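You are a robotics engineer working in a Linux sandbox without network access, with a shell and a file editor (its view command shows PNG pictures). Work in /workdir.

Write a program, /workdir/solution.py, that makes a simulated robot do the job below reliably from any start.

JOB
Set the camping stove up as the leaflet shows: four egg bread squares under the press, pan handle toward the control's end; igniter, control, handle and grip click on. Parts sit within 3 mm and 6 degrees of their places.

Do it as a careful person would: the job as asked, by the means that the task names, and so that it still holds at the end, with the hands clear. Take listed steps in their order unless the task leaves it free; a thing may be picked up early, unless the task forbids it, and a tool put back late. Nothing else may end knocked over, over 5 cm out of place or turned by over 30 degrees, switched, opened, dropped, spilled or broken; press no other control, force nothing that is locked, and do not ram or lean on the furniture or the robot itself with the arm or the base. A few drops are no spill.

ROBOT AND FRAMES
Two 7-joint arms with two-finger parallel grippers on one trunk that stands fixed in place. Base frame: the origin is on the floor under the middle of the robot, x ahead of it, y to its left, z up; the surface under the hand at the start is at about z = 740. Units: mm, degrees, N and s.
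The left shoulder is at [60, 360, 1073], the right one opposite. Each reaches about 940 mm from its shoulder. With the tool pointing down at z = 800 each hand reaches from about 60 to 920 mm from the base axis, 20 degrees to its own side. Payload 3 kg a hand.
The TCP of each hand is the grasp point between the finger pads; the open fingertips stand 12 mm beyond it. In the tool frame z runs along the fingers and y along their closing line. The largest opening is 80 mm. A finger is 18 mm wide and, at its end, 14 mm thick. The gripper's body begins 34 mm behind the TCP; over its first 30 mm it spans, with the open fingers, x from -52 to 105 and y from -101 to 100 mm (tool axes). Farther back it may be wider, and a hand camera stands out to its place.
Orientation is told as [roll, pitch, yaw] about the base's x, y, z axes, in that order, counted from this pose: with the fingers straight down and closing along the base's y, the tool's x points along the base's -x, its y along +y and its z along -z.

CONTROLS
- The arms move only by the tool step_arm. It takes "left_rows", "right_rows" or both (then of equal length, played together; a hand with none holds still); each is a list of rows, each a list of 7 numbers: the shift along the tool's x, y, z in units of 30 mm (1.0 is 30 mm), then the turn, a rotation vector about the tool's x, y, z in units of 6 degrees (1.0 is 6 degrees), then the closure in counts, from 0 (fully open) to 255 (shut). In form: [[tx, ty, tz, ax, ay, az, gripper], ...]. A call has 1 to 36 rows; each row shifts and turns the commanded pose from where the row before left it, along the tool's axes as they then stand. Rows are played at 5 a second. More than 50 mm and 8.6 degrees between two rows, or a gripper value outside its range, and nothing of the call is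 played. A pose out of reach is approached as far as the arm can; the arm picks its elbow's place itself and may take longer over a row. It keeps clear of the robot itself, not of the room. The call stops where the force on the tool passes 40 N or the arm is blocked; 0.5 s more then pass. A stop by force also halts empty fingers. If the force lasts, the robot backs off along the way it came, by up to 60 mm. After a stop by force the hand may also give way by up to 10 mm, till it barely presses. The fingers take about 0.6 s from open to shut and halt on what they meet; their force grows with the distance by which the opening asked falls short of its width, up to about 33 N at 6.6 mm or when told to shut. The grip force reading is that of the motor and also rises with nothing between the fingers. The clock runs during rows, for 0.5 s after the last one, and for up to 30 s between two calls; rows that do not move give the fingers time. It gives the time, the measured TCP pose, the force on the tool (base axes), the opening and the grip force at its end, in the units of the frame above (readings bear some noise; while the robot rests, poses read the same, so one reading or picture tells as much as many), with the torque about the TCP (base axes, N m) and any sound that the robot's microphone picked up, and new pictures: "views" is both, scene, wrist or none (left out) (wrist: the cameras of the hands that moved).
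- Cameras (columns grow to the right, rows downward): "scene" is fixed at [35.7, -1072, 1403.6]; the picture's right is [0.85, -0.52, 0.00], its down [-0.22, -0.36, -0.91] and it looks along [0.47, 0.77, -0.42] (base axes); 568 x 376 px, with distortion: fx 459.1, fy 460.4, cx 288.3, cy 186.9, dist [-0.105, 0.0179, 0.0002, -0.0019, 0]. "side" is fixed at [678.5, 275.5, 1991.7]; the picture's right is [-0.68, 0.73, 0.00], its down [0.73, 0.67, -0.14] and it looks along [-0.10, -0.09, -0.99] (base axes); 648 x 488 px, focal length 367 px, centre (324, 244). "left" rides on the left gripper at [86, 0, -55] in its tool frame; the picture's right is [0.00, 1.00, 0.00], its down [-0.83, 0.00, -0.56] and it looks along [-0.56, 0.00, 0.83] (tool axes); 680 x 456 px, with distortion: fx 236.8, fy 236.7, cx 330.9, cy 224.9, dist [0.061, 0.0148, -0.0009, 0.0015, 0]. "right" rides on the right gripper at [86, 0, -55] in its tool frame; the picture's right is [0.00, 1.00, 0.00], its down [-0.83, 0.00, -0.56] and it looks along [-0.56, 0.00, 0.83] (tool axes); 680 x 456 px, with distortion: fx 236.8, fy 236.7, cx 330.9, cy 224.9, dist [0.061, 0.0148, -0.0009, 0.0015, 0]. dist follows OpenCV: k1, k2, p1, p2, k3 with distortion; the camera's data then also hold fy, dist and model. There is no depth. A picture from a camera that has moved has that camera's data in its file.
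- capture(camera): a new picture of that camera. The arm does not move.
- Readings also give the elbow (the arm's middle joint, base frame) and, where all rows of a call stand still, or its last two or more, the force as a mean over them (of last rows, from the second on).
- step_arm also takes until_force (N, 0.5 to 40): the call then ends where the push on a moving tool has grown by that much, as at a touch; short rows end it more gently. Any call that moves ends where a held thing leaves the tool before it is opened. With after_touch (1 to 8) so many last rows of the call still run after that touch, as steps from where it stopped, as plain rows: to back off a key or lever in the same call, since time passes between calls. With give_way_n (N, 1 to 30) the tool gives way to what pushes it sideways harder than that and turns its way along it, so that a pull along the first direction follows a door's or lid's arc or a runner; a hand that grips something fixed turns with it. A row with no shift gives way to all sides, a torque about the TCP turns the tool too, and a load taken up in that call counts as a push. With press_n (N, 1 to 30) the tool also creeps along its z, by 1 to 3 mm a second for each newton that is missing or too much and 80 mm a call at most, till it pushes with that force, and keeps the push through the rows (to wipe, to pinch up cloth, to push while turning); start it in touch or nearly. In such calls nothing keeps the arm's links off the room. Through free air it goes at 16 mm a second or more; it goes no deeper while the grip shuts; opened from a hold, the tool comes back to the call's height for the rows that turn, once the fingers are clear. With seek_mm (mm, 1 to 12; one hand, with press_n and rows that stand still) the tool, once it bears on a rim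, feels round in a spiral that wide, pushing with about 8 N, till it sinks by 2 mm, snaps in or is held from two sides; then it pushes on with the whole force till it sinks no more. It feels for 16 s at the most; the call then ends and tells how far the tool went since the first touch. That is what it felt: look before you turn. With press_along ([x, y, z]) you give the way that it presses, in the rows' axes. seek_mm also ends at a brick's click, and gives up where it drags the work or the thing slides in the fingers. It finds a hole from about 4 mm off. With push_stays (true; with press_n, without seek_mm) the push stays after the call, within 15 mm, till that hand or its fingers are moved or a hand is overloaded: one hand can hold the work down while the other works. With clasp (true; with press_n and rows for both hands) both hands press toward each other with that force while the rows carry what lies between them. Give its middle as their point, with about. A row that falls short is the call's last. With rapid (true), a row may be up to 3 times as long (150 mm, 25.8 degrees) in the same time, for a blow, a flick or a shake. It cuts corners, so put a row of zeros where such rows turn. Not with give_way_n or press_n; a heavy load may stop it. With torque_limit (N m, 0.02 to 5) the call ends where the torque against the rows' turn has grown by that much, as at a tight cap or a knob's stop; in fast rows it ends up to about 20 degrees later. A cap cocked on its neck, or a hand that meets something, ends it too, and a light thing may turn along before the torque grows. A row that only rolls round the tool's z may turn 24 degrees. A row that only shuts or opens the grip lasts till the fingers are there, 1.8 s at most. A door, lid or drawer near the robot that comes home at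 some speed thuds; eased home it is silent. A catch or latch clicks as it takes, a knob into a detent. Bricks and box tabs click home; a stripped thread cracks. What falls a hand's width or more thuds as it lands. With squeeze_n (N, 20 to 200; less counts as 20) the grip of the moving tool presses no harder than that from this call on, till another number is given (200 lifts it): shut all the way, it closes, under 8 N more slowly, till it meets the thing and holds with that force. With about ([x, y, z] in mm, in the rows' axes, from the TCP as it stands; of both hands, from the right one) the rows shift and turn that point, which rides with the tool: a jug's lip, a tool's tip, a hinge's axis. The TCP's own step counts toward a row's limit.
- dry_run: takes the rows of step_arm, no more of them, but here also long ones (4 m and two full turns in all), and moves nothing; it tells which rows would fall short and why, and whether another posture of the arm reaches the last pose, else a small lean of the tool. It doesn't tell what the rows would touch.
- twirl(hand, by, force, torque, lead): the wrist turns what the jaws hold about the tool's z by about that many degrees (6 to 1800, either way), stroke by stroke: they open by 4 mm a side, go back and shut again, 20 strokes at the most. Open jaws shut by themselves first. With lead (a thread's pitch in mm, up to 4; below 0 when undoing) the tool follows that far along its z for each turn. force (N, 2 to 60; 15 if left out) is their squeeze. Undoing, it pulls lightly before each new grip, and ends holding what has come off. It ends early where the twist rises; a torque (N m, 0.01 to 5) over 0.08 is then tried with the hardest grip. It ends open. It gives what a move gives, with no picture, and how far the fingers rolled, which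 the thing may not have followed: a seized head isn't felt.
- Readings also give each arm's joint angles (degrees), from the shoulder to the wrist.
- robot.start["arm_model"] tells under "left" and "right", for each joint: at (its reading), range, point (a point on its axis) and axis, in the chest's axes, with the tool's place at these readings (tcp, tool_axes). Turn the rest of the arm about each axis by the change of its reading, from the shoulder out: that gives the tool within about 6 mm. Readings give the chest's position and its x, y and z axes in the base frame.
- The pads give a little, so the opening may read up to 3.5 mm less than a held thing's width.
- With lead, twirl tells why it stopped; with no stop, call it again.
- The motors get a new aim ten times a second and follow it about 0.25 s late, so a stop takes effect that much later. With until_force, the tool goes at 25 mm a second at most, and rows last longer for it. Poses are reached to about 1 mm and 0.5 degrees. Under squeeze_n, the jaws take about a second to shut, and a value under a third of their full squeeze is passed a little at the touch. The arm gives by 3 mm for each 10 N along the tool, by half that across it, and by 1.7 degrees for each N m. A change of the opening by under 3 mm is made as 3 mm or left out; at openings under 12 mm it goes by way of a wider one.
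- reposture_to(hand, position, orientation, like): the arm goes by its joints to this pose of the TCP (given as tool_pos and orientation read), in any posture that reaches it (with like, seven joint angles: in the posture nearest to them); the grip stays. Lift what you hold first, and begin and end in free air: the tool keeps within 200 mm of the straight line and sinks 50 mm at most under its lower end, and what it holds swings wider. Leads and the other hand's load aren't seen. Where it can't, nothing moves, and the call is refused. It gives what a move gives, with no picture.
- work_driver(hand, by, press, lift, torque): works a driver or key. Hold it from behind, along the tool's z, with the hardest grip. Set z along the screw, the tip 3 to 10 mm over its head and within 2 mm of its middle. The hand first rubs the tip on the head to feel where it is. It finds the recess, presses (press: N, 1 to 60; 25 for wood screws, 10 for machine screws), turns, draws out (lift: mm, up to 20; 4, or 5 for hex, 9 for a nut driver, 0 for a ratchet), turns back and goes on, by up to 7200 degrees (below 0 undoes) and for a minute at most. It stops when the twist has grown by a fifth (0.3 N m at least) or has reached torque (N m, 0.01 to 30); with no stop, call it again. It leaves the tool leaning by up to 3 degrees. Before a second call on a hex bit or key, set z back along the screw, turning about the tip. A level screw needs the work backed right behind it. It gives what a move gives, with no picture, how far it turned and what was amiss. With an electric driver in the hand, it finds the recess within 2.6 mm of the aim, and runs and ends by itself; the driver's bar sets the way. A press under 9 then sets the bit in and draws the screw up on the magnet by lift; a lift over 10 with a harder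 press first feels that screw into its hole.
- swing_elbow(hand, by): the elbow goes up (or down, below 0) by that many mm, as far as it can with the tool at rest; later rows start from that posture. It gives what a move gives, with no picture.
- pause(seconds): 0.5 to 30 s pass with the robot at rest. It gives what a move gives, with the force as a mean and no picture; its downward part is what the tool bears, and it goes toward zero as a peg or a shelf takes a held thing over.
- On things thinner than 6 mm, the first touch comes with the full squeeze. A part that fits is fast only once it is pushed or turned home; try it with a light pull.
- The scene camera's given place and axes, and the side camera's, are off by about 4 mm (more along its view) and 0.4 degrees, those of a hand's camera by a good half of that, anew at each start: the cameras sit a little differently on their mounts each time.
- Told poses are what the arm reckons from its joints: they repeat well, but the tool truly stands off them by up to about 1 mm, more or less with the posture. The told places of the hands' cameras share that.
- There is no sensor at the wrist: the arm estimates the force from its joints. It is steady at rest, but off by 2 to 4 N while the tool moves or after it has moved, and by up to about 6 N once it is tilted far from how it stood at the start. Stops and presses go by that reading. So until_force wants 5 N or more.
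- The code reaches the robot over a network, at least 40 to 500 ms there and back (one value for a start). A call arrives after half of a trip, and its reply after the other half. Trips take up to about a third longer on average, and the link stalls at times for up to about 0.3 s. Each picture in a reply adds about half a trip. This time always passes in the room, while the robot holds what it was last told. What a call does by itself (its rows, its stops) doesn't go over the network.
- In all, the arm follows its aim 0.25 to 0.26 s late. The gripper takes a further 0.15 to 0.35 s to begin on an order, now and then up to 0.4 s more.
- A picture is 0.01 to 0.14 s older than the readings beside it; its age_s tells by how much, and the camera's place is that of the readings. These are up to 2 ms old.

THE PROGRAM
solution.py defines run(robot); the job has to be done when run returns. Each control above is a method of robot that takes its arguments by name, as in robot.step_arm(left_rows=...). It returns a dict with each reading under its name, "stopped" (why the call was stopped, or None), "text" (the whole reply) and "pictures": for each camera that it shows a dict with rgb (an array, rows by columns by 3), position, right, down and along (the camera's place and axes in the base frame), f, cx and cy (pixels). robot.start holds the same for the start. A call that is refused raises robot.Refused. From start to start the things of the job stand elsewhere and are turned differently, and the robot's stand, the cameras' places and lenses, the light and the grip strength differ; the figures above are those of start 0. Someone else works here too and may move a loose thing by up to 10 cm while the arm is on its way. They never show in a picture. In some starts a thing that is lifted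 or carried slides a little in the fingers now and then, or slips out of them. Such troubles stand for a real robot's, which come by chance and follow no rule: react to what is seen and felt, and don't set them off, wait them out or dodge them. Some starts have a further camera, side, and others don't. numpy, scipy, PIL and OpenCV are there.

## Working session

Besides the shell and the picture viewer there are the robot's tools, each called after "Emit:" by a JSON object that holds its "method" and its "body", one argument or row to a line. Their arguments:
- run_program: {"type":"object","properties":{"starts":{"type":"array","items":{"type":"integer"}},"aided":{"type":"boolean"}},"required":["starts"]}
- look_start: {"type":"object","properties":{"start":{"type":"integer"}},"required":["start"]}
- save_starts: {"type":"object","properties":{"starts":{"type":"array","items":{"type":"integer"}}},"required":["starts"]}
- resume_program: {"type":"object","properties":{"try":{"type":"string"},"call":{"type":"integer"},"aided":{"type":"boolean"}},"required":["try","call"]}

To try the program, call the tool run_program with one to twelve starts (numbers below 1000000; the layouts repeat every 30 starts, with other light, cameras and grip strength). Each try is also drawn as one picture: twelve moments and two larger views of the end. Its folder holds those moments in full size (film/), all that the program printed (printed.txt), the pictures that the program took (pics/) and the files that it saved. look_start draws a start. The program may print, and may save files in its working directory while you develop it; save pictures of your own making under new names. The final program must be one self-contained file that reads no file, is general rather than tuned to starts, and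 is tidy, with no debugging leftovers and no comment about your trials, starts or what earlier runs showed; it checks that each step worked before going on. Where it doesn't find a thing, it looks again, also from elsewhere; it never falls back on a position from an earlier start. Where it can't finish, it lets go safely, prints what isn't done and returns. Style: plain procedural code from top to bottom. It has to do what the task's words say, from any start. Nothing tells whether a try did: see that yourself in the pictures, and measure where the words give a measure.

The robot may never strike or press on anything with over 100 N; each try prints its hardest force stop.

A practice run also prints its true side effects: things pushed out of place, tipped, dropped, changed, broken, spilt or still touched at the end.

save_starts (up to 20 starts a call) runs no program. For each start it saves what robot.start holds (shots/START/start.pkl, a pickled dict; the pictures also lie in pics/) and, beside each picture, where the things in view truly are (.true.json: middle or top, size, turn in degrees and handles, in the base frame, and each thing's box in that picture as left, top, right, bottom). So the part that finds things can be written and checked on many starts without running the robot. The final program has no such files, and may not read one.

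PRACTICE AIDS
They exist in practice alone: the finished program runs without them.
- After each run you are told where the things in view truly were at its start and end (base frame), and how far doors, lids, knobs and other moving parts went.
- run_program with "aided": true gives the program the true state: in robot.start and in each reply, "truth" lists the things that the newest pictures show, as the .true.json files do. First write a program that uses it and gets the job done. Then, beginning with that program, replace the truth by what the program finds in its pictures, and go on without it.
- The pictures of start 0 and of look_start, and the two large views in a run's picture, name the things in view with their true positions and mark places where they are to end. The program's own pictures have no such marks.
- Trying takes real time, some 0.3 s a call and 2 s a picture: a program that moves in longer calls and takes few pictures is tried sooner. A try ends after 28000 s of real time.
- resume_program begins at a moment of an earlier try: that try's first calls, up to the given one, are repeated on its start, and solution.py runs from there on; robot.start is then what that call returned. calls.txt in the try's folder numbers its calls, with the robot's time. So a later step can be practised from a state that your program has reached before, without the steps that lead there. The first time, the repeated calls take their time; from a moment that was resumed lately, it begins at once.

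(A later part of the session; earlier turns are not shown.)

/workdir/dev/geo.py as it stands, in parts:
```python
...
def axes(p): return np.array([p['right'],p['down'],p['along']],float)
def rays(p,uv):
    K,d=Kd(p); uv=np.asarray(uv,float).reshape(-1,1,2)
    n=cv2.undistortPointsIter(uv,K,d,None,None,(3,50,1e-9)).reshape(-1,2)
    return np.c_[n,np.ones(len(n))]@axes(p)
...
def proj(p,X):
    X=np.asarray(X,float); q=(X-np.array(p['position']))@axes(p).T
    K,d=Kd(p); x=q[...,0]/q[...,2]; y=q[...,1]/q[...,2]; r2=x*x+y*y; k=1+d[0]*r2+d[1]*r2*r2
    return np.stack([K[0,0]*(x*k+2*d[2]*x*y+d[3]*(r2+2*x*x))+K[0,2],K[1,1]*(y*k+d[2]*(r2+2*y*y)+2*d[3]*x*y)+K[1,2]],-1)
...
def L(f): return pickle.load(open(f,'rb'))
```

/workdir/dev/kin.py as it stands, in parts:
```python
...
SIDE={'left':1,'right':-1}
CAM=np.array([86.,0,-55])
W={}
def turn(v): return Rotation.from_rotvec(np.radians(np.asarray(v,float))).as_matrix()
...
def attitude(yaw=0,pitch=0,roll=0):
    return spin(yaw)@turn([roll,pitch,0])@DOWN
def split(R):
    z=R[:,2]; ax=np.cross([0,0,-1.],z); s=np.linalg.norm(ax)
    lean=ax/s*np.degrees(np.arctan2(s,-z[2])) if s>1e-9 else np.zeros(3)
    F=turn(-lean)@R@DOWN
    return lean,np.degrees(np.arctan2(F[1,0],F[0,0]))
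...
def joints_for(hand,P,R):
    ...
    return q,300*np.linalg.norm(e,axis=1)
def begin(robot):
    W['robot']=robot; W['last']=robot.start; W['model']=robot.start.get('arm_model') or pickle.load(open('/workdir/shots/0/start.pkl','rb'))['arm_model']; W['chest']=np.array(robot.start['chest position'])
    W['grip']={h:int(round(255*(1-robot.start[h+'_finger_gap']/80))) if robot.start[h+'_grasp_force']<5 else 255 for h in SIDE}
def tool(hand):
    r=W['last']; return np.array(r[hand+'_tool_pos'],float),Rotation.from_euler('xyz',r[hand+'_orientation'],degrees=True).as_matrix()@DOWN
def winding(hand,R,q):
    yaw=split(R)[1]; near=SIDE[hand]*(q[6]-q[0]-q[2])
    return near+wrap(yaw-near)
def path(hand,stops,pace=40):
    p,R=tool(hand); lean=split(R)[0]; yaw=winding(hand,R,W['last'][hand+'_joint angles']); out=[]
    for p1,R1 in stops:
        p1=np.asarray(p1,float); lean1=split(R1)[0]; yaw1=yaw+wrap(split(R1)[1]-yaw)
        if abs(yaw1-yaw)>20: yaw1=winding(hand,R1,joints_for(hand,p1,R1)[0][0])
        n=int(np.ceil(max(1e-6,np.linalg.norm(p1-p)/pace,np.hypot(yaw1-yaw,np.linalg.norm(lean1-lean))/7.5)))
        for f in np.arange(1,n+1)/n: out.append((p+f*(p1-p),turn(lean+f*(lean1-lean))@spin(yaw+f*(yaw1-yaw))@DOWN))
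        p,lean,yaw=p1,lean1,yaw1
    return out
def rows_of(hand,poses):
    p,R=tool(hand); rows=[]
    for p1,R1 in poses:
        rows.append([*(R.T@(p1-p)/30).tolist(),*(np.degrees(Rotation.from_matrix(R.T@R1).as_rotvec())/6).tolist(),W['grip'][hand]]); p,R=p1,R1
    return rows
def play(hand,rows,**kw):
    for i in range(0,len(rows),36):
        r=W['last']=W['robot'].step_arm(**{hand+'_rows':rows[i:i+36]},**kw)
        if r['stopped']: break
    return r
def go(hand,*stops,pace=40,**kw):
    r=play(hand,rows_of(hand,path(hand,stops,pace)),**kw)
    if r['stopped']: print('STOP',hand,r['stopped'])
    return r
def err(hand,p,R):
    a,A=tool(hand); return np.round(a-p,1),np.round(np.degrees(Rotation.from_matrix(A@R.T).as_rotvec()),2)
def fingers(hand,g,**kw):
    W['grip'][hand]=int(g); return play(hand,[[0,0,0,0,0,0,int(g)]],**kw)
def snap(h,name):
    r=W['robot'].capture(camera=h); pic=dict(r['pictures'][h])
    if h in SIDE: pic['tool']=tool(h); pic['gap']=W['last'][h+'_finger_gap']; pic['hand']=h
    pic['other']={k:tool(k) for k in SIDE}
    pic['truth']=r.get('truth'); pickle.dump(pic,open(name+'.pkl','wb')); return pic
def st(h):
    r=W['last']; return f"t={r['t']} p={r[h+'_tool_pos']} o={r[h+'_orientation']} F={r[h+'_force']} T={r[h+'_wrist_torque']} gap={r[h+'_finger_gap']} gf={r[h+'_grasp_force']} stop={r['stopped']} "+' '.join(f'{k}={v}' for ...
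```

View /workdir/tmp/b.png

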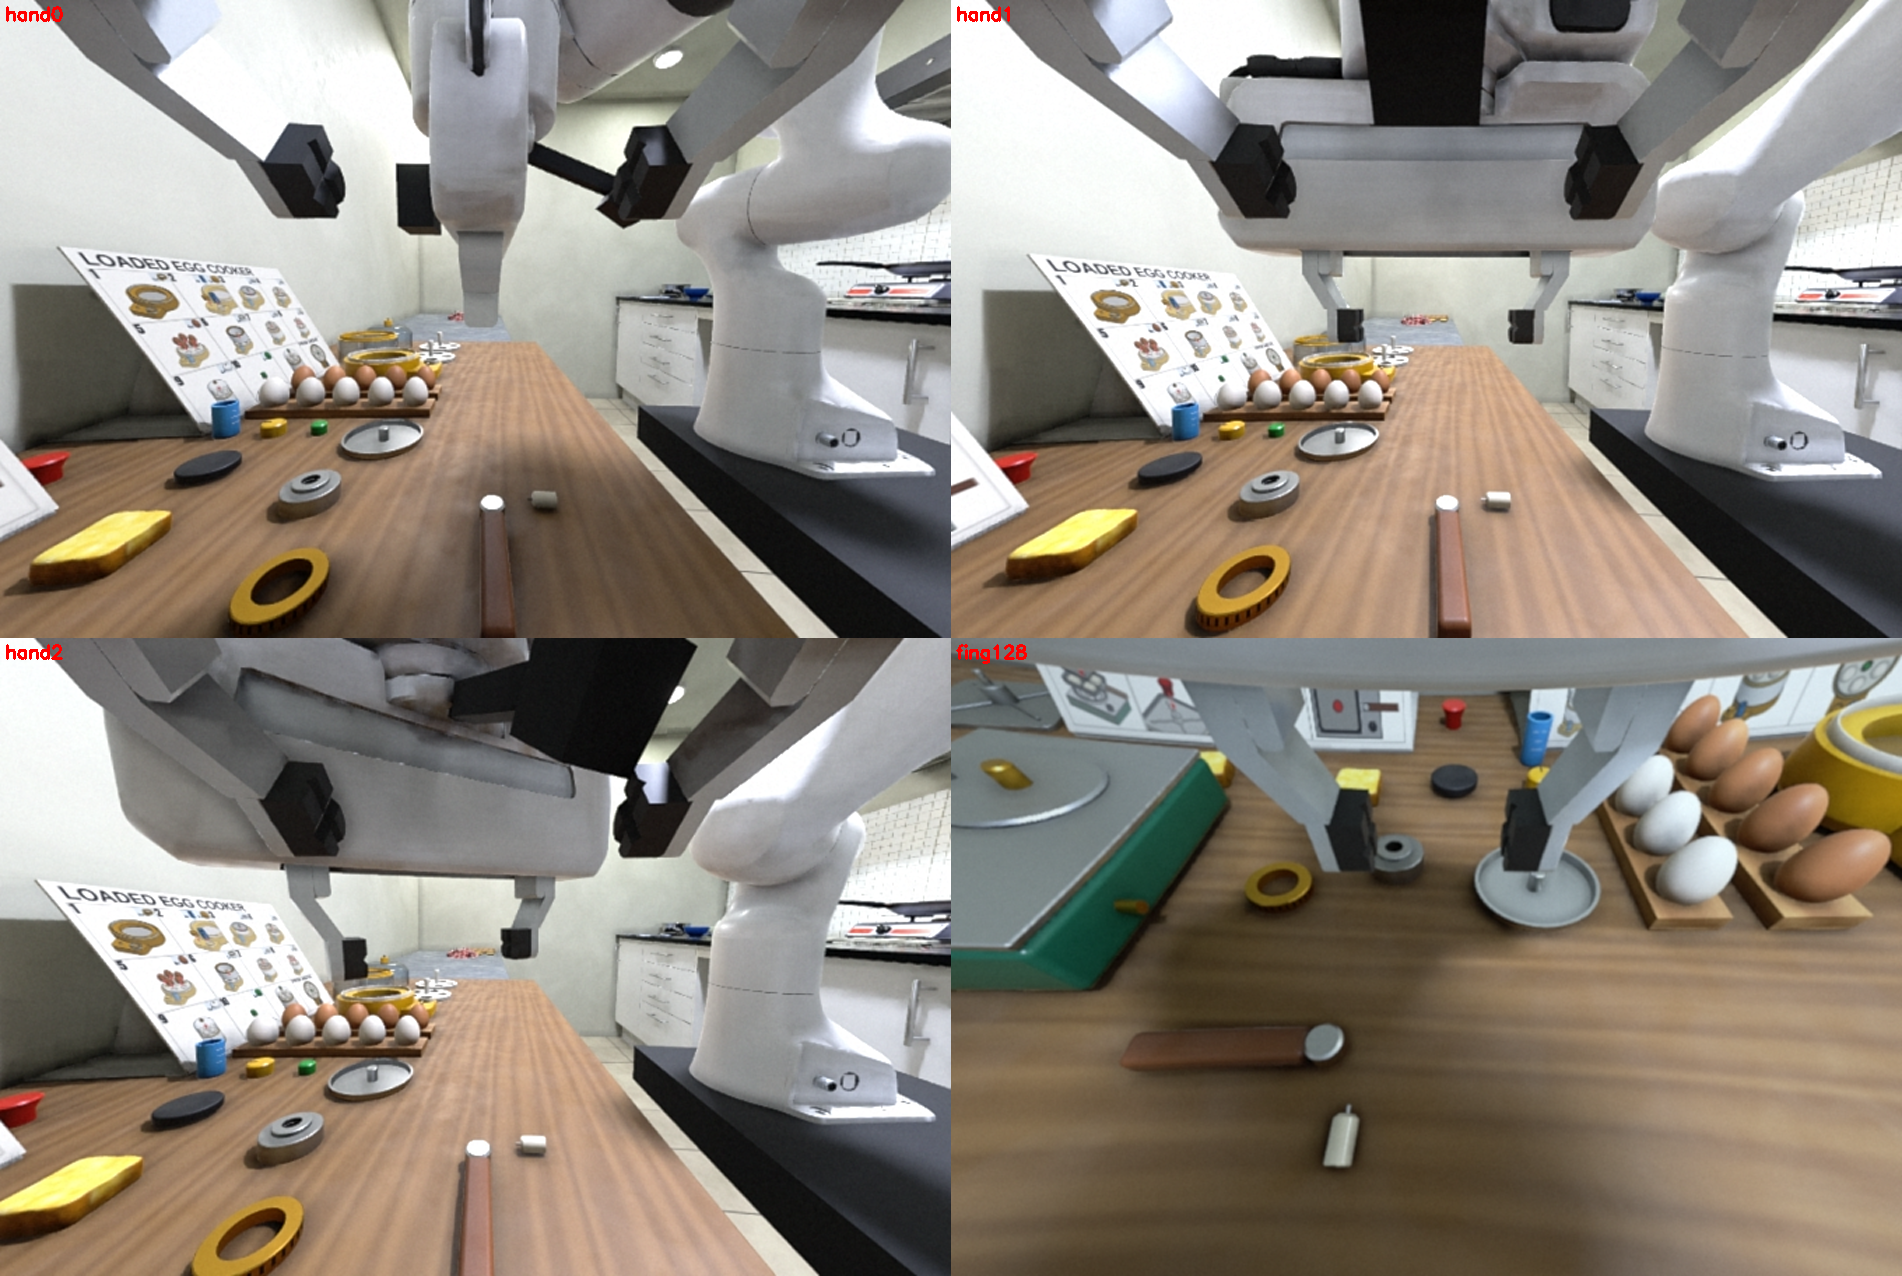

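```bash
cd /workdir; python3 - <<'E'
s=open('dev/kin.py').read()
s=s.replace("""def begin(robot):
""","""def begin(robot):
    W['aim']={}
""")
s=s.replace("""def winding(""","""def aim(hand): return W['aim'].get(hand) or tool(hand)
def winding(""")
s=s.replace("p,R=tool(hand); lean=split","p,R=aim(hand); lean=split").replace("p,R=tool(hand); rows=[]","p,R=aim(hand); rows=[]")
s=s.replace("""    for i in range(0,len(rows),36):
        r=W['last']=W['robot'].step_arm(**{hand+'_rows':rows[i:i+36]},**kw)
        if r['stopped']: break
""","""    p,R=aim(hand)
    for row in rows: p,R=p+R@np.array(row[:3])*30,R@turn(np.array(row[3:6])*6)
    W['aim'][hand]=p,R
    for i in range(0,len(rows),36):
        r=W['last']=W['robot'].step_arm(**{hand+'_rows':rows[i:i+36]},**kw)
        if r['stopped']: break
    if r['stopped'] or 'press_n' in kw or np.linalg.norm(tool(hand)[0]-p)>4: W['aim'].pop(hand)
""")
s=s.replace("return np.round(a-p,1),np.round(np.degrees(Rotation.from_matrix(A@R.T).as_rotvec()),2)","return np.round(a-p,1).tolist(),np.round(np.degrees(Rotation.from_matrix(A@R.T).as_rotvec()),1).tolist()")
s+='''
def pause(t=0.5): W['last']=W['robot'].pause(seconds=t); return W['last']
def viewpose(t,d,R,off=0.12):
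    c=np.array(t,float)-d*(R@[-0.563,0,0.826])+off*d*(R@[-0.826,0,-0.563]); return c-R@CAM,R
def rise(h,z=930):
    p,R=aim(h); return (np.array([p[0],p[1],max(z,p[2])]),R)
def logto():
    import sys; sys.stdout=open('log.txt','w',buffering=1)
'''
open('dev/kin.py','w').write(s)
E
cat dev/kin.py > solution.py; cat >> solution.py <<'E'
def run(robot):
    logto(); begin(robot)
    T={t['name']:t for t in robot.start['truth']}
    go('left',([450,450,1000],attitude()))
    h='right'
    P=np.array([600,-200,880.]); R=attitude(30)
    for d in ([100,0,0],[-100,0,0],[0,100,0],[0,-100,0],[0,0,100],[0,0,30],[0,0,30]):
        go(h,(P+d,R),(P,R)); e=err(h,P,R); pause(0.5); e2=err(h,P,R); pause(1.5); print(d,e,e2[0],err(h,P,R)[0])
    for k in range(6):
        go(h,(P+[0,0,-3*k-3],R),pace=1); print('slow',err(h,P+[0,0,-3*k-3],R))
    for k in range(6):
        go(h,(P+[0,0.5*k+0.5,-18],R),pace=1); print('side',err(h,P+[0,0,-18],R))
    k=0
    for h,o in (('right','left'),('left','right')):
        s=SIDE[h]
        for yaw,pitch,d in [(0,0,150),(-s*45,10,140),(-s*90,20,150),(-s*140,25,160),(-s*90,-10,140),(s*30,0,140),(-s*20,25,200)]:
            p,R=viewpose([620,65,800],d,attitude(yaw,pitch))
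            p[2]=max(p[2],850)
            q,e=joints_for(h,p,R)
            if e[0]>1 or q[0,5]<15: print('skip',h,yaw,np.round(q),e); continue
            go(h,(p,R)); pause(); snap(h,f'cal_{h}{k}'); k+=1
        go(h,rise(h,1000),([450,s*450,1000],attitude()))
    # small parts held up before the left camera
    h='right'; P=np.array([480,-60,950.]); RL=attitude(-90,-56); cam=P+[0,190,-10]
    go('left',(cam-RL@CAM+[0,60,0],RL),(cam-RL@CAM,RL))
    for n,z in [('flame cover',753.5),('burner base',756),('flame ring',753.5),('gas control',761),('griddle handle',754),('igniter',753.5)]:
        c=np.array(T[n]['centre']); c[2]=z; yaw={'gas control':170,'griddle handle':91,'igniter':-2,'flame ring':90}.get(n,0)
        if n=='gas control': continue
        R=attitude(yaw)
        go(h,(c+[0,0,170],R),(c+[0,0,30],R)); go(h,(c,R),pace=10); fingers(h,255); print(n,st(h)); snap(h,'held_'+n.split()[-1])
        go(h,(c+[0,0,170],R),(P+[0,-80,0],attitude(90)),(P+[0,40,0],attitude(90))); pause(); print(st(h)); snap('left','show_'+n.split()[-1])
        go(h,(P+[0,40,10],attitude(90,-45))); snap('left','under_'+n.split()[-1])
        go(h,(P+[0,-80,0],attitude(90)),(c+[0,0,170],R),(c+[0,0,20],R)); go(h,(c,R),pace=10); fingers(h,0); go(h,(c+[0,0,170],R))
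E
```

```text
(no output)
```

Emit:
{"method": "run_program", "body": {
  "starts": [0],
  "aided": true
}}

```text
start 0: the program ran to its end; ended at 224 s after 141 calls; force stops 1, the hardest at 40 N; side effects: none; picture: runs/005_start0/film.png
truly, at the start (base frame, mm): camping stove middle [602.0, 65.0, 778.0], turned 179.0 degrees; drip bowl middle [574.0, 537.0, 747.0], turned -92.0 degrees; burner base middle [627.0, -206.0, 751.0], turned 85.0 degrees; flame ring middle [591.0, -105.0, 745.0], turned -22.0 degrees; flame cover middle [770.0, -264.0, 747.0], turned 65.0 degrees; pot stand middle [854.0, 519.0, 763.0], turned -160.0 degrees; griddle pan middle [508.0, 315.0, 756.0], turned 10.0 degrees; egg bread square middle [706.0, 320.0, 749.0], turned -178.0 degrees; egg bread square middle [773.0, 121.0, 749.0], turned -127.0 degrees; egg bread square middle [778.0, 25.0, 749.0], turned -80.0 degrees; egg bread square middle [752.0, -153.0, 749.0], turned -91.0 degrees; bread press middle [911.0, 309.0, 757.0], turned -170.0 degrees; igniter middle [389.0, -196.0, 747.0], turned -2.0 degrees; gas control middle [773.0, -58.0, 750.0], turned -67.0 degrees; griddle handle middle [441.0, -125.0, 748.0], turned 91.0 degrees; press grip middle [934.0, -266.0, 753.0], turned -136.0 degrees
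truly, at the end (base frame, mm): camping stove middle [602.0, 65.0, 778.0], turned 179.0 degrees; drip bowl middle [574.0, 537.0, 747.0], turned -92.0 degrees; burner base middle [627.0, -205.0, 751.0], turned 84.0 degrees; flame ring middle [571.0, -103.0, 745.0], turned -124.0 degrees; flame cover middle [771.0, -264.0, 747.0], turned 64.0 degrees; pot stand middle [854.0, 519.0, 763.0], turned -160.0 degrees; griddle pan middle [508.0, 315.0, 756.0], turned 10.0 degrees; egg bread square middle [706.0, 320.0, 749.0], turned -178.0 degrees; egg bread square middle [773.0, 121.0, 749.0], turned -127.0 degrees; egg bread square middle [778.0, 25.0, 749.0], turned -80.0 degrees; egg bread square middle [752.0, -153.0, 749.0], turned -91.0 degrees; bread press middle [911.0, 309.0, 757.0], turned -170.0 degrees; igniter middle [389.0, -194.0, 747.0], turned 88.0 degrees; gas control middle [773.0, -58.0, 750.0], turned -67.0 degrees; griddle handle middle [442.0, -124.0, 748.0], turned 91.0 degrees; press grip middle [934.0, -266.0, 753.0], turned -136.0 degrees
```

```bash
cd /workdir; d=$(ls -d runs/* | tail -1); cat $d/log.txt | cut -c1-220; ls $d/*.pkl | xargs -n1 basename | tr '\n' ' '; python3 - <<E
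import pickle,cv2,numpy as np
rows=[]
for k in ('show','under','held'):
    r=[]
    for n in ('cover','base','ring','handle','igniter'):
        im=pickle.load(open('$d/%s_%s.pkl'%(k,n),'rb'))['rgb'][::-1,::-1,::-1]
        c=im[140:280,268:428] if k!='held' else im[50:260,228:468]
        r.append(cv2.resize(c,(384,336),interpolation=cv2.INTER_CUBIC))
    rows.append(np.hstack(r))
cv2.imwrite('tmp/b.png',np.vstack(rows))
E
```

```text
[100, 0, 0] ([-0.8, -0.2, 0.4], [0.2, -0.1, 0.0]) [-0.2, -0.2, 0.5] [-0.2, -0.2, 0.5]
[-100, 0, 0] ([0.1, 0.0, 0.6], [0.1, 0.3, 0.1]) [-0.2, -0.2, 0.3] [-0.2, -0.2, 0.3]
[0, 100, 0] ([-1.0, 0.2, 0.4], [0.0, 0.0, 0.1]) [-0.8, 0.0, 0.1] [-0.8, 0.0, 0.2]
[0, -100, 0] ([-0.3, -0.2, 0.2], [-0.3, 0.1, -0.1]) [-0.4, 0.1, 0.1] [-0.4, 0.1, 0.1]
[0, 0, 100] ([-0.7, -0.3, 0.3], [-0.0, 0.1, -0.0]) [-0.7, -0.4, 0.3] [-0.7, -0.4, 0.3]
[0, 0, 30] ([-0.4, -0.5, 0.4], [-0.0, 0.1, -0.0]) [-0.5, -0.5, 0.3] [-0.5, -0.5, 0.3]
[0, 0, 30] ([-0.7, 0.0, 0.5], [-0.0, 0.1, -0.0]) [-0.7, 0.0, 0.5] [-0.7, 0.0, 0.5]
slow ([-0.5, -0.1, 0.5], [-0.0, 0.1, -0.0])
slow ([-0.4, -0.1, 0.1], [-0.0, 0.1, -0.0])
slow ([-0.3, -0.1, 0.3], [-0.0, 0.1, -0.0])
slow ([-0.3, 0.3, 0.8], [-0.0, 0.1, -0.0])
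slow ([-0.4, 0.3, 0.0], [-0.0, 0.1, -0.0])
slow ([-0.2, 0.3, 0.5], [-0.0, 0.1, -0.0])
side ([-0.2, 0.3, 0.7], [-0.0, 0.1, -0.0])
side ([-0.2, 0.3, 0.6], [-0.0, 0.1, -0.0])
side ([0.2, 1.2, 0.7], [-0.0, 0.1, -0.0])
side ([0.2, 1.1, 0.7], [-0.0, 0.1, -0.0])
side ([-0.7, 1.7, 0.6], [-0.0, 0.1, -0.0])
side ([-0.4, 2.7, 0.6], [-0.0, 0.1, -0.0])
skip right 20 [[ 34.  83.   0.  28.   7. 121.  17.]] [251.43115546]
flame cover t=116.4 p=[769.4, -265.3, 754.0] o=[0.0, 0.1, 0.0] F=[0.2, 0.3, 1.4] T=[0.0, 0.08, 0.06] gap=54.9 gf=33.0 stop=None 
t=122.2 p=[479.5, -20.4, 950.0] o=[-0.1, 0.1, 89.9] F=[-0.2, -0.4, -1.3] T=[0.15, 0.1, -0.04] gap=54.5 gf=32.2 stop=None 
burner base t=139.9 p=[627.2, -205.2, 756.5] o=[0.2, 0.2, 0.0] F=[0.8, 0.6, 2.2] T=[0.05, 0.12, -0.02] gap=53.5 gf=33.1 stop=None 
t=146.5 p=[480.2, -20.5, 950.9] o=[0.0, 0.0, 89.8] F=[0.5, 0.4, -0.7] T=[-0.08, -0.01, -0.08] gap=53.5 gf=32.8 stop=None 
flame ring t=165.8 p=[591.3, -104.5, 754.0] o=[0.1, -0.1, 89.9] F=[-0.5, 0.1, 0.9] T=[-0.08, -0.07, 0.0] gap=55.4 gf=33.4 stop=None 
STOP right stopped in row 8 (right hand): the held thing left the tool; the commanded pose is now the measured one
t=169.1 p=[504.1, -131.7, 945.1] o=[-0.2, -0.3, 89.9] F=[-0.1, 0.4, 0.5] T=[-0.12, 0.1, -0.12] gap=0.0 gf=23.4 stop=None 
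STOP right stopped in row 2 (right hand): the force on the tool passed its limit at 40 N (the readings are from after the stop); the commanded pose is now the measured one
griddle handle t=184.0 p=[441.0, -125.4, 753.4] o=[-0.1, -0.1, 91.0] F=[0.6, 0.9, 0.9] T=[0.0, 0.0, 0.0] gap=21.2 gf=33.2 stop=None stops so far=1, the hardest at 40 N
t=187.8 p=[480.7, -20.1, 949.5] o=[0.0, 0.0, 89.9] F=[0.4, -0.4, -1.6] T=[0.07, 0.11, -0.01] gap=21.2 gf=33.5 stop=None stops so far=1, the hardest at 40 N
igniter t=204.4 p=[388.6, -195.8, 753.5] o=[0.0, 0.0, -1.9] F=[-0.6, 0.4, 1.3] T=[-0.06, 0.03, -0.01] gap=13.0 gf=33.1 stop=None stops so far=1, the hardest at 40 N
t=210.5 p=[480.6, -19.8, 950.0] o=[0.1, -0.1, 89.8] F=[-0.4, -0.7, 0.0] T=[0.2, -0.02, -0.12] gap=13.0 gf=32.5 stop=None stops so far=1, the hardest at 40 N
cal_left10.pkl cal_left11.pkl cal_left12.pkl cal_left6.pkl cal_left7.pkl cal_left8.pkl cal_left9.pkl cal_right0.pkl cal_right1.pkl cal_right2.pkl cal_right3.pkl cal_right4.pkl cal_right5.pkl held_base.pkl held_cover.pkl held_handle.pkl held_igniter.pkl held_ring.pkl show_base.pkl show_cover.pkl show_handle.pkl show_igniter.pkl show_ring.pkl under_base.pkl under_cover.pkl under_handle.pkl under_igniter.pkl under_ring.pkl 
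```

View /workdir/tmp/b.png

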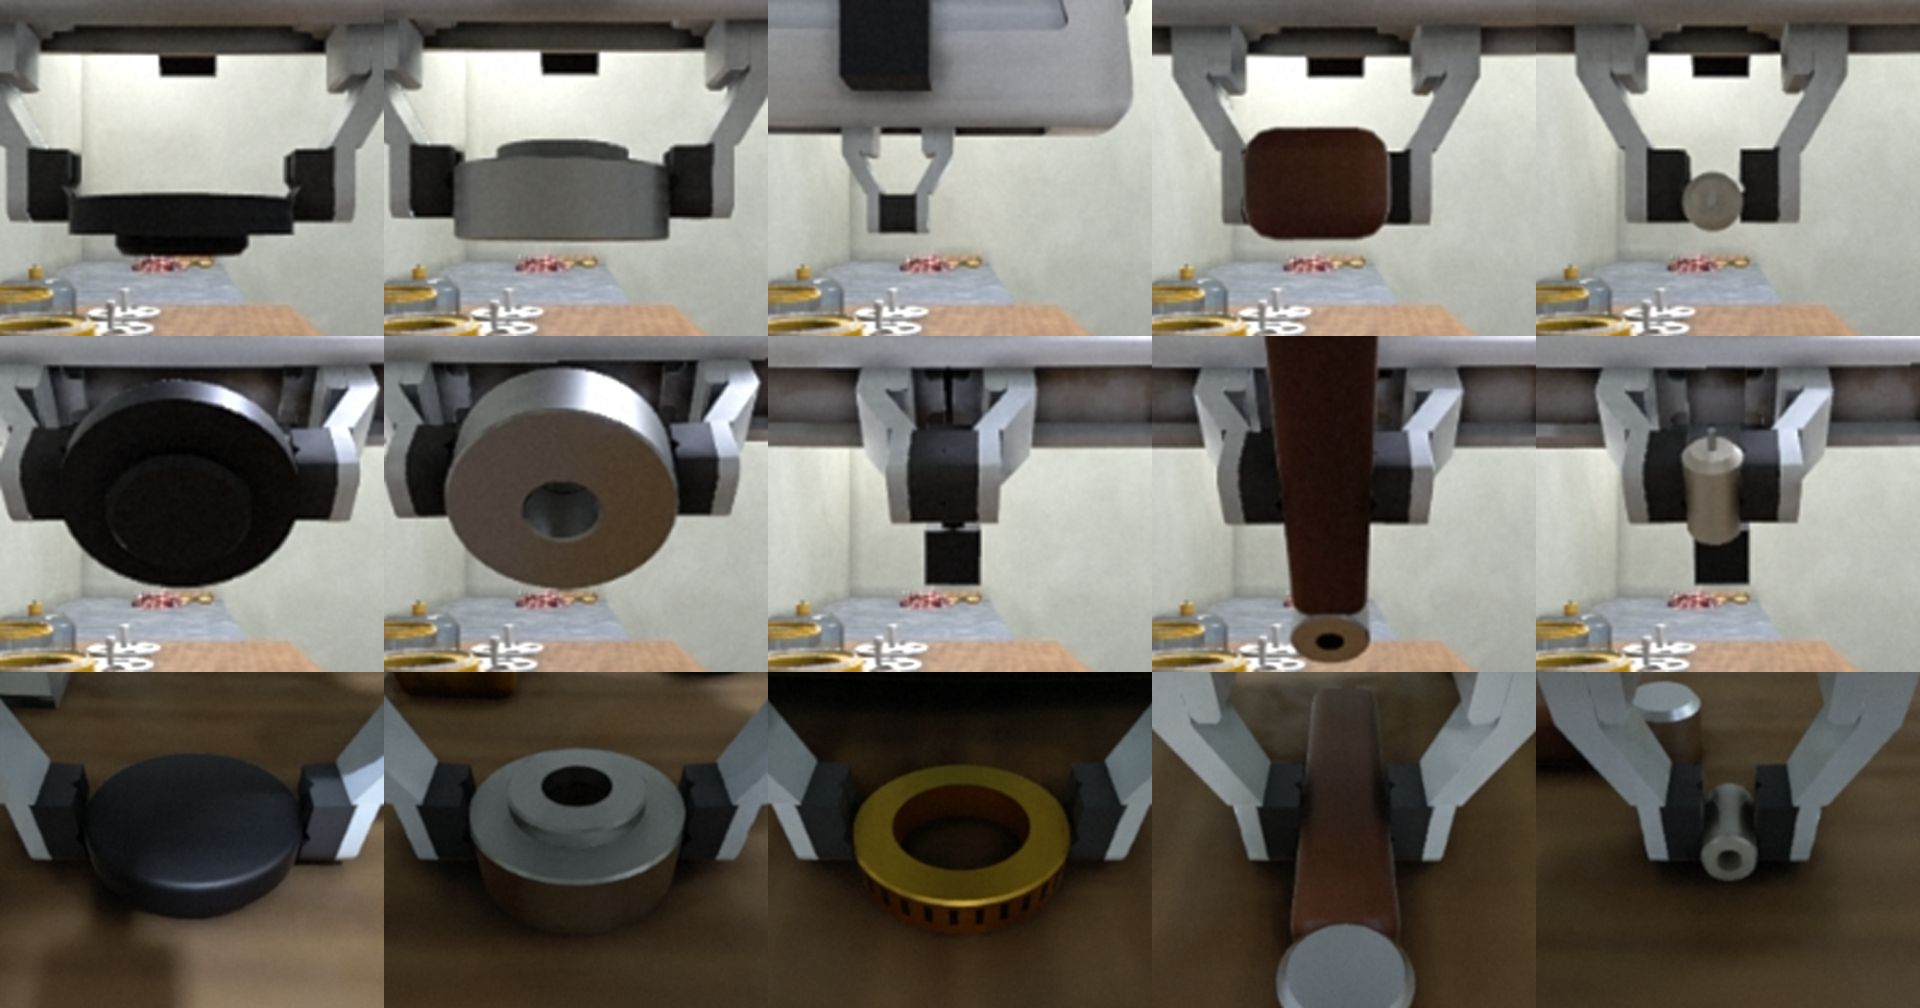

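```bash
cd /workdir
cat > dev/ba.py <<'E'
import sys,glob; sys.path.insert(0,'/workdir/dev')
from geo import *
from scipy.optimize import least_squares
from scipy.spatial.transform import Rotation as Rot
def fix(p,x):
    q=dict(p); A=axes(p); q['position']=np.array(p['position'])+A.T@x[:3]
    B=Rot.from_rotvec(np.radians(x[3:6])).as_matrix().T@A
    q['right'],q['down'],q['along']=B; return q
def solve(files):
    P=[L(f) for f in files]; sift=cv2.SIFT_create(3000,contrastThreshold=0.015); F=[]
    for p in P:
        g=cv2.resize(cv2.cvtColor(p['rgb'],cv2.COLOR_RGB2GRAY),None,fx=2,fy=2,interpolation=cv2.INTER_CUBIC)
        k,d=sift.detectAndCompute(g,None); uv=(np.array([a.pt for a in k])-0.25+0.5)/2-0.5
        F.append((uv,d))
    M=[]; bf=cv2.BFMatcher()
    for i in range(len(P)):
        for j in range(i):
            if np.linalg.norm(P[i]['position']-P[j]['position'])<25: continue
            m=[a for a,b in bf.knnMatch(F[i][1],F[j][1],k=2) if a.distance<0.7*b.distance]
            if len(m)<8: continue
            a=F[i][0][[x.queryIdx for x in m]]; b=F[j][0][[x.trainIdx for x in m]]
            ok=np.linalg.norm(a-b,axis=1)>6
            if ok.sum()>6: M.append((i,j,rays(P[i],a[ok])@axes(P[i]).T,rays(P[j],b[ok])@axes(P[j]).T))
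    def res(x,M):
        Q=[fix(p,x) for p in P]; out=[]
        for i,j,a,b in M:
            ra=a@axes(Q[i]); rb=b@axes(Q[j]); t=Q[j]['position']-Q[i]['position']; t/=np.linalg.norm(t)
            na=np.cross(t,rb)@axes(Q[i]).T; nb=np.cross(t,ra)@axes(Q[j]).T
            out.append(237*np.sum(ra*np.cross(t,rb),1)/np.sqrt(na[:,0]**2+na[:,1]**2+nb[:,0]**2+nb[:,1]**2))
        return out
    x=np.zeros(6)
    for thr in (6,2,1):
        M=[(i,j,a[abs(r)<thr],b[abs(r)<thr]) for (i,j,a,b),r in zip(M,res(x,M))]
        M=[m for m in M if len(m[2])>5]
        s=least_squares(lambda x:np.concatenate(res(x,M)),x,loss='soft_l1',f_scale=0.3); x=s.x
    print(len(M),len(s.fun),'rms',s.fun.std(),np.round(x,2),'sd',np.round(np.sqrt(np.diag(np.linalg.inv(s.jac.T@s.jac)))*s.fun.std(),2))
    return x
if __name__=='__main__':
    l=glob.glob('runs/005_start0/cal_left*.pkl'); r=glob.glob('runs/005_start0/cal_right*.pkl')
    l3=[f for f in glob.glob('runs/003_start0/*.pkl') if f.split('/')[-1].split('_')[0] in('press','stand','bowl','pan','tab','bread','stove','leafA.pkl')]
    r3=[f for f in glob.glob('runs/003_start0/*.pkl') if f not in l3]
    solve(l); solve(r); xl=solve(l+l3); xr=solve(r+r3)
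    np.save('tmp/x0.npy',[xl,xr])
E
python3 dev/ba.py
python3 - <<'E'
import sys; sys.path.insert(0,'/workdir/dev')
from geo import *
import glob
for h in('left','right'):
    ims=[L(f)['rgb'].astype(float) for f in glob.glob(f'runs/005_start0/cal_{h}*.pkl')]
    m=np.mean(ims,0)
    c=(255*(m[280:456,40:280]/255)**0.6).astype(np.uint8)
    cv2.imwrite(f'tmp/f_{h}.png',cv2.resize(c,None,fx=4,fy=4,interpolation=cv2.INTER_CUBIC)[:,:,::-1])
cv2.imwrite('tmp/a.png',np.hstack([cv2.imread('tmp/f_left.png'),cv2.imread('tmp/f_right.png')]))
E
```

```text
11 360 rms 0.325259758276288 [-2.71 -0.27  2.26 -0.25  0.23 -0.16] sd [0.17 0.14 0.51 0.03 0.05 0.07]
4 140 rms 0.2639683812102014 [ 1.31  3.06 -5.52 -0.34  0.24 -0.28] sd [0.61 0.42 1.48 0.06 0.19 0.31]
99 4056 rms 0.3335756994602957 [-2.71 -0.77  5.65 -0.12  0.21 -0.08] sd [0.04 0.05 0.08 0.01 0.01 0.  ]
21 900 rms 0.3477369249120086 [-1.75  0.42 -3.04 -0.26  0.35 -0.02] sd [0.36 0.26 0.14 0.03 0.03 0.02]
```

View /workdir/tmp/a.png

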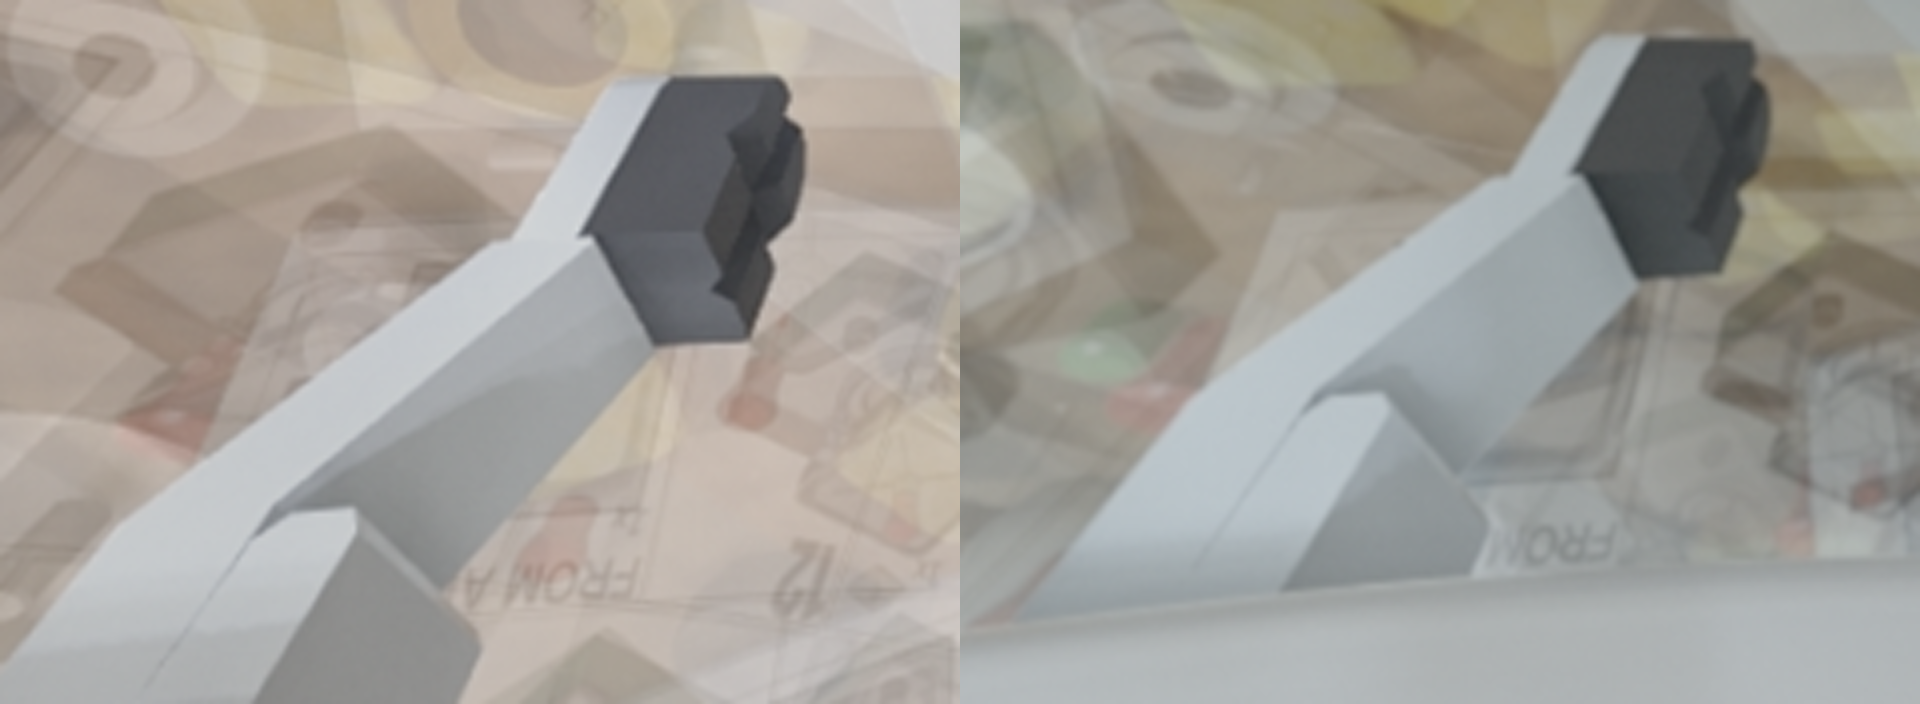

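```bash
cd /workdir; cat > dev/fingermodel.py <<'E'
import sys,glob; sys.path.insert(0,'/workdir/dev')
from geo import *
from ba import fix
from scipy.optimize import least_squares
from scipy.spatial.transform import Rotation as Rot
np.set_printoptions(suppress=True,precision=2,linewidth=170)
base=L('runs/005_start0/cal_left6.pkl')
s,c=0.5630,0.82646
NOM=dict(f=base['f'],fy=base['fy'],cx=base['cx'],cy=base['cy'],dist=base['dist'],position=np.array([86.,0,-55]),right=[0,1,0],down=[-c,0,-s],along=[-s,0,c])
px=lambda X,Y:(40+(X+.5)/4-.5,280+(Y+.5)/4-.5)
V=dict(A=(610,80,8.8),B=(668,78,8.8),C=(778,77,8.8),D=(583,234,8.8),D2=(594,238,8.8),E=(654,345,-8.8),F=(748,341,-8.8),G=(512,240,8.8),G2=(495,242,8.9),H=(120,525,10),I=(5,668,10.4),J=(440,590,-10),K=(355,510,10),L=(258,700,10.4),M=(290,512,10),N=(275,505,9.8))
SEG=[('A','C'),('B','D'),('D2','E'),('E','F'),('A','G'),('G2','H'),('H','I'),('E','J'),('K','L'),('M','K')]
names=[n for n in V if any(n in s for s in SEG)]
def pts(X,gap,n=8):
    f=np.linspace(0.15,0.85,n)[:,None]; P=[];T=[]
    for sy in(-1,1):
        for a,b in SEG:
            a,b=[(X[names.index(k)]+[0,gap/2,0])*[1,sy,1] for k in(a,b)]
            P.append(a+f*(b-a)); T.append(np.tile((b-a)/np.linalg.norm(b-a),(n,1)))
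    return np.vstack(P),np.vstack(T)
def nrm(p,P,T):
    u=proj(p,P); t=proj(p,P+0.2*T)-u; t/=np.linalg.norm(t,axis=-1,keepdims=True); return u,np.stack([-t[...,1],t[...,0]],-1)
def shifts(img,u,n,reach):
    st=np.arange(-reach-1,reach+1.01,.5); q=(u[:,None]+st[None,:,None]*n[:,None]).astype(np.float32)
    pr=cv2.remap(img,q[...,0],q[...,1],cv2.INTER_CUBIC,borderMode=cv2.BORDER_REPLICATE); g=np.linalg.norm(pr[:,2:]-pr[:,:-2],axis=2)
    k=1+np.argmax(g[:,1:-1],1); i=np.arange(len(u)); a,b,cc=g[i,k-1],g[i,k],g[i,k+1]
    d=st[k+1]+0.5*np.clip(0.5*(a-cc)/np.minimum(a-2*b+cc,-1e-6),-1,1)
    ok=(b>=a)&(b>=cc)&(b>6)&(u[:,0]>4)&(u[:,0]<675)&(u[:,1]<451)
    return d,ok
def coarse(img,X,gap):
    P,T=pts(X,gap,5); _,n=nrm(NOM,P,T); b=cv2.GaussianBlur(img,(0,0),1.2)
    gx=cv2.Sobel(b,-1,1,0)/8; gy=cv2.Sobel(b,-1,0,1)/8
    G=np.stack(np.meshgrid(np.arange(-7,7.1,.5),np.arange(-7,7.1,.5),np.arange(-14,14.1,1.)),-1).reshape(-1,3)
    u=proj(NOM,P[None]-(G@axes(NOM))[:,None]).astype(np.float32)
    e=np.linalg.norm(cv2.remap(gx,u[...,0],u[...,1],1)*n[:,:1]+cv2.remap(gy,u[...,0],u[...,1],1)*n[:,1:],axis=2)
    return np.r_[G[np.argmax((e/(e+12)).mean(1))],0,0,0]
if __name__=='__main__':
    cam=fix(NOM,np.array([-2.7,-0.5,4.5,-.15,.2,-.1])); X=[]
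    for n in names:
        r=rays(cam,px(*V[n][:2]))[0]; q=cam['position']+r*(V[n][2]-cam['position'][0])/r[0]; X.append([q[0],-q[1]-40,q[2]])
    X=np.array(X); X0=X.copy()
    data=[]  # (cam index, img, gap)
    for sidx in range(20):
        d=L(f'shots/{sidx}/start.pkl')
        for k,h in enumerate(('left','right')): data.append((2*sidx+k,d['pictures'][h]['rgb'],79.9))
    for k,h in enumerate(('left','right')):
        for f in glob.glob(f'runs/005_start0/cal_{h}*.pkl'): data.append((k,L(f)['rgb'],79.9))
    for f in ['runs/004_start0/fing128.pkl','runs/004_start0/fing255.pkl']: data.append((1,L(f)['rgb'],L(f)['gap']))
    data=[(k,cv2.GaussianBlur(im.astype(np.float32),(0,0),0.6),g) for k,im,g in data]
    xs=np.array([coarse(data[k][1],X,79.9) for k in range(40)])
    def obs(reach):
        O=[]
        for k,im,g in data:
            u,n=nrm(fix(NOM,xs[k]),*pts(X,g)); d,ok=shifts(im,u,n,reach); O.append((u+d[:,None]*n,n,ok))
        return O
    def one(x,X,g,o): return (np.sum((proj(fix(NOM,x),pts(X,g)[0])-o[0])*o[1],1))*o[2]
    for it,reach in enumerate((3,2,1.5,1.5,1.5)):
        O=obs(reach)
        for inner in range(3):
            N=X.size+xs.size; H=np.zeros((N,N)); b=np.zeros(N); rs=[]
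            for (k,im,g),o in zip(data,O):
                r=one(xs[k],X,g,o); J=np.zeros((len(r),N)); rs.append(r[o[2]])
                for j in range(X.size): J[:,j]=(one(xs[k],X+1e-3*np.eye(X.size)[j].reshape(-1,3),g,o)-r)/1e-3
                for j in range(6): J[:,X.size+6*k+j]=(one(xs[k]+1e-3*np.eye(6)[j],X,g,o)-r)/1e-3
                w=1/(1+(r/0.3)**2)/0.3**2*(5 if g<70 else 1); H+=J.T@(w[:,None]*J); b+=J.T@(w*r)
            pw=np.r_[np.tile([1/0.3**2,1/1.5**2,1/1.5**2],len(X)),np.tile(1/np.array([2,2,4,.2,.2,.2])**2,40)]; pr=np.r_[(X-X0).ravel(),xs.ravel()]
            d=-np.linalg.solve(H+np.diag(pw),b+pw*pr); X=X+d[:X.size].reshape(-1,3); xs=xs+d[X.size:].reshape(-1,6)
        print(it,np.median(abs(np.concatenate(rs))),np.mean([o[2].mean() for o in O]))
    for n,a,b in zip(names,X,X0): print(n,a,b)
    print(xs[:6]); print('mean',xs.mean(0),'sd',xs.std(0)); print(abs(xs).max(0))
    pickle.dump((X,xs),open('tmp/finger.pkl','wb'))
E
time python3 dev/fingermodel.py
```

```text
0 0.1682229415909266 0.9486363636363637
1 0.1576636135684697 0.9419318181818183
2 0.148908437794271 0.9403409090909091
3 0.14832407540071146 0.9402272727272728
4 0.14741091309273122 0.9371590909090911
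A [ 8.97 14.17  9.17] [ 8.8  14.6   8.61]
B [9.06 9.16 8.58] [8.8  9.39 8.7 ]
C [ 8.28 -0.23  9.25] [ 8.8 -0.8  8.6]
D [ 8.87  9.4  -6.26] [ 8.8   9.36 -6.26]
D2 [ 8.8   7.68 -6.75] [ 8.8   8.33 -6.63]
E [-8.41  7.86 -6.34] [-8.8   8.64 -6.29]
F [-8.75  0.5  -5.66] [-8.8   0.39 -6.25]
G [ 8.77 14.42 -6.59] [ 8.8  14.6  -6.53]
G2 [ 8.78 16.07 -6.8 ] [ 8.9  15.74 -6.69]
H [ 10.45  25.13 -22.98] [ 10.    25.97 -23.43]
I [ 10.18  25.36 -29.11] [ 10.4   25.49 -29.26]
J [-10.35  16.22 -20.71] [-10.    16.86 -21.71]
K [ 10.07  11.74 -23.18] [ 10.    12.98 -23.82]
L [ 10.61  11.29 -31.45] [ 10.4   11.47 -31.78]
M [ 10.22  16.51 -23.2 ] [ 10.    16.75 -23.63]
[[-2.9  -0.3   5.6  -0.1   0.22 -0.15]
 [-0.3   0.85 -2.47 -0.31  0.2  -0.07]
 [-1.34  0.8   4.33 -0.02 -0.03 -0.14]
 [ 0.52 -1.17  3.87 -0.08  0.1   0.09]
 [-1.1  -2.38 -4.22 -0.03  0.21  0.08]
 [-0.85  2.71  1.41  0.15  0.26 -0.04]]
mean [-0.33  0.71  0.99 -0.01  0.04 -0.  ] sd [1.13 1.33 2.84 0.13 0.15 0.11]
[2.9  3.4  8.05 0.33 0.45 0.3 ]
real	0m31.508s
user	0m45.990s
sys	0m3.022s
```

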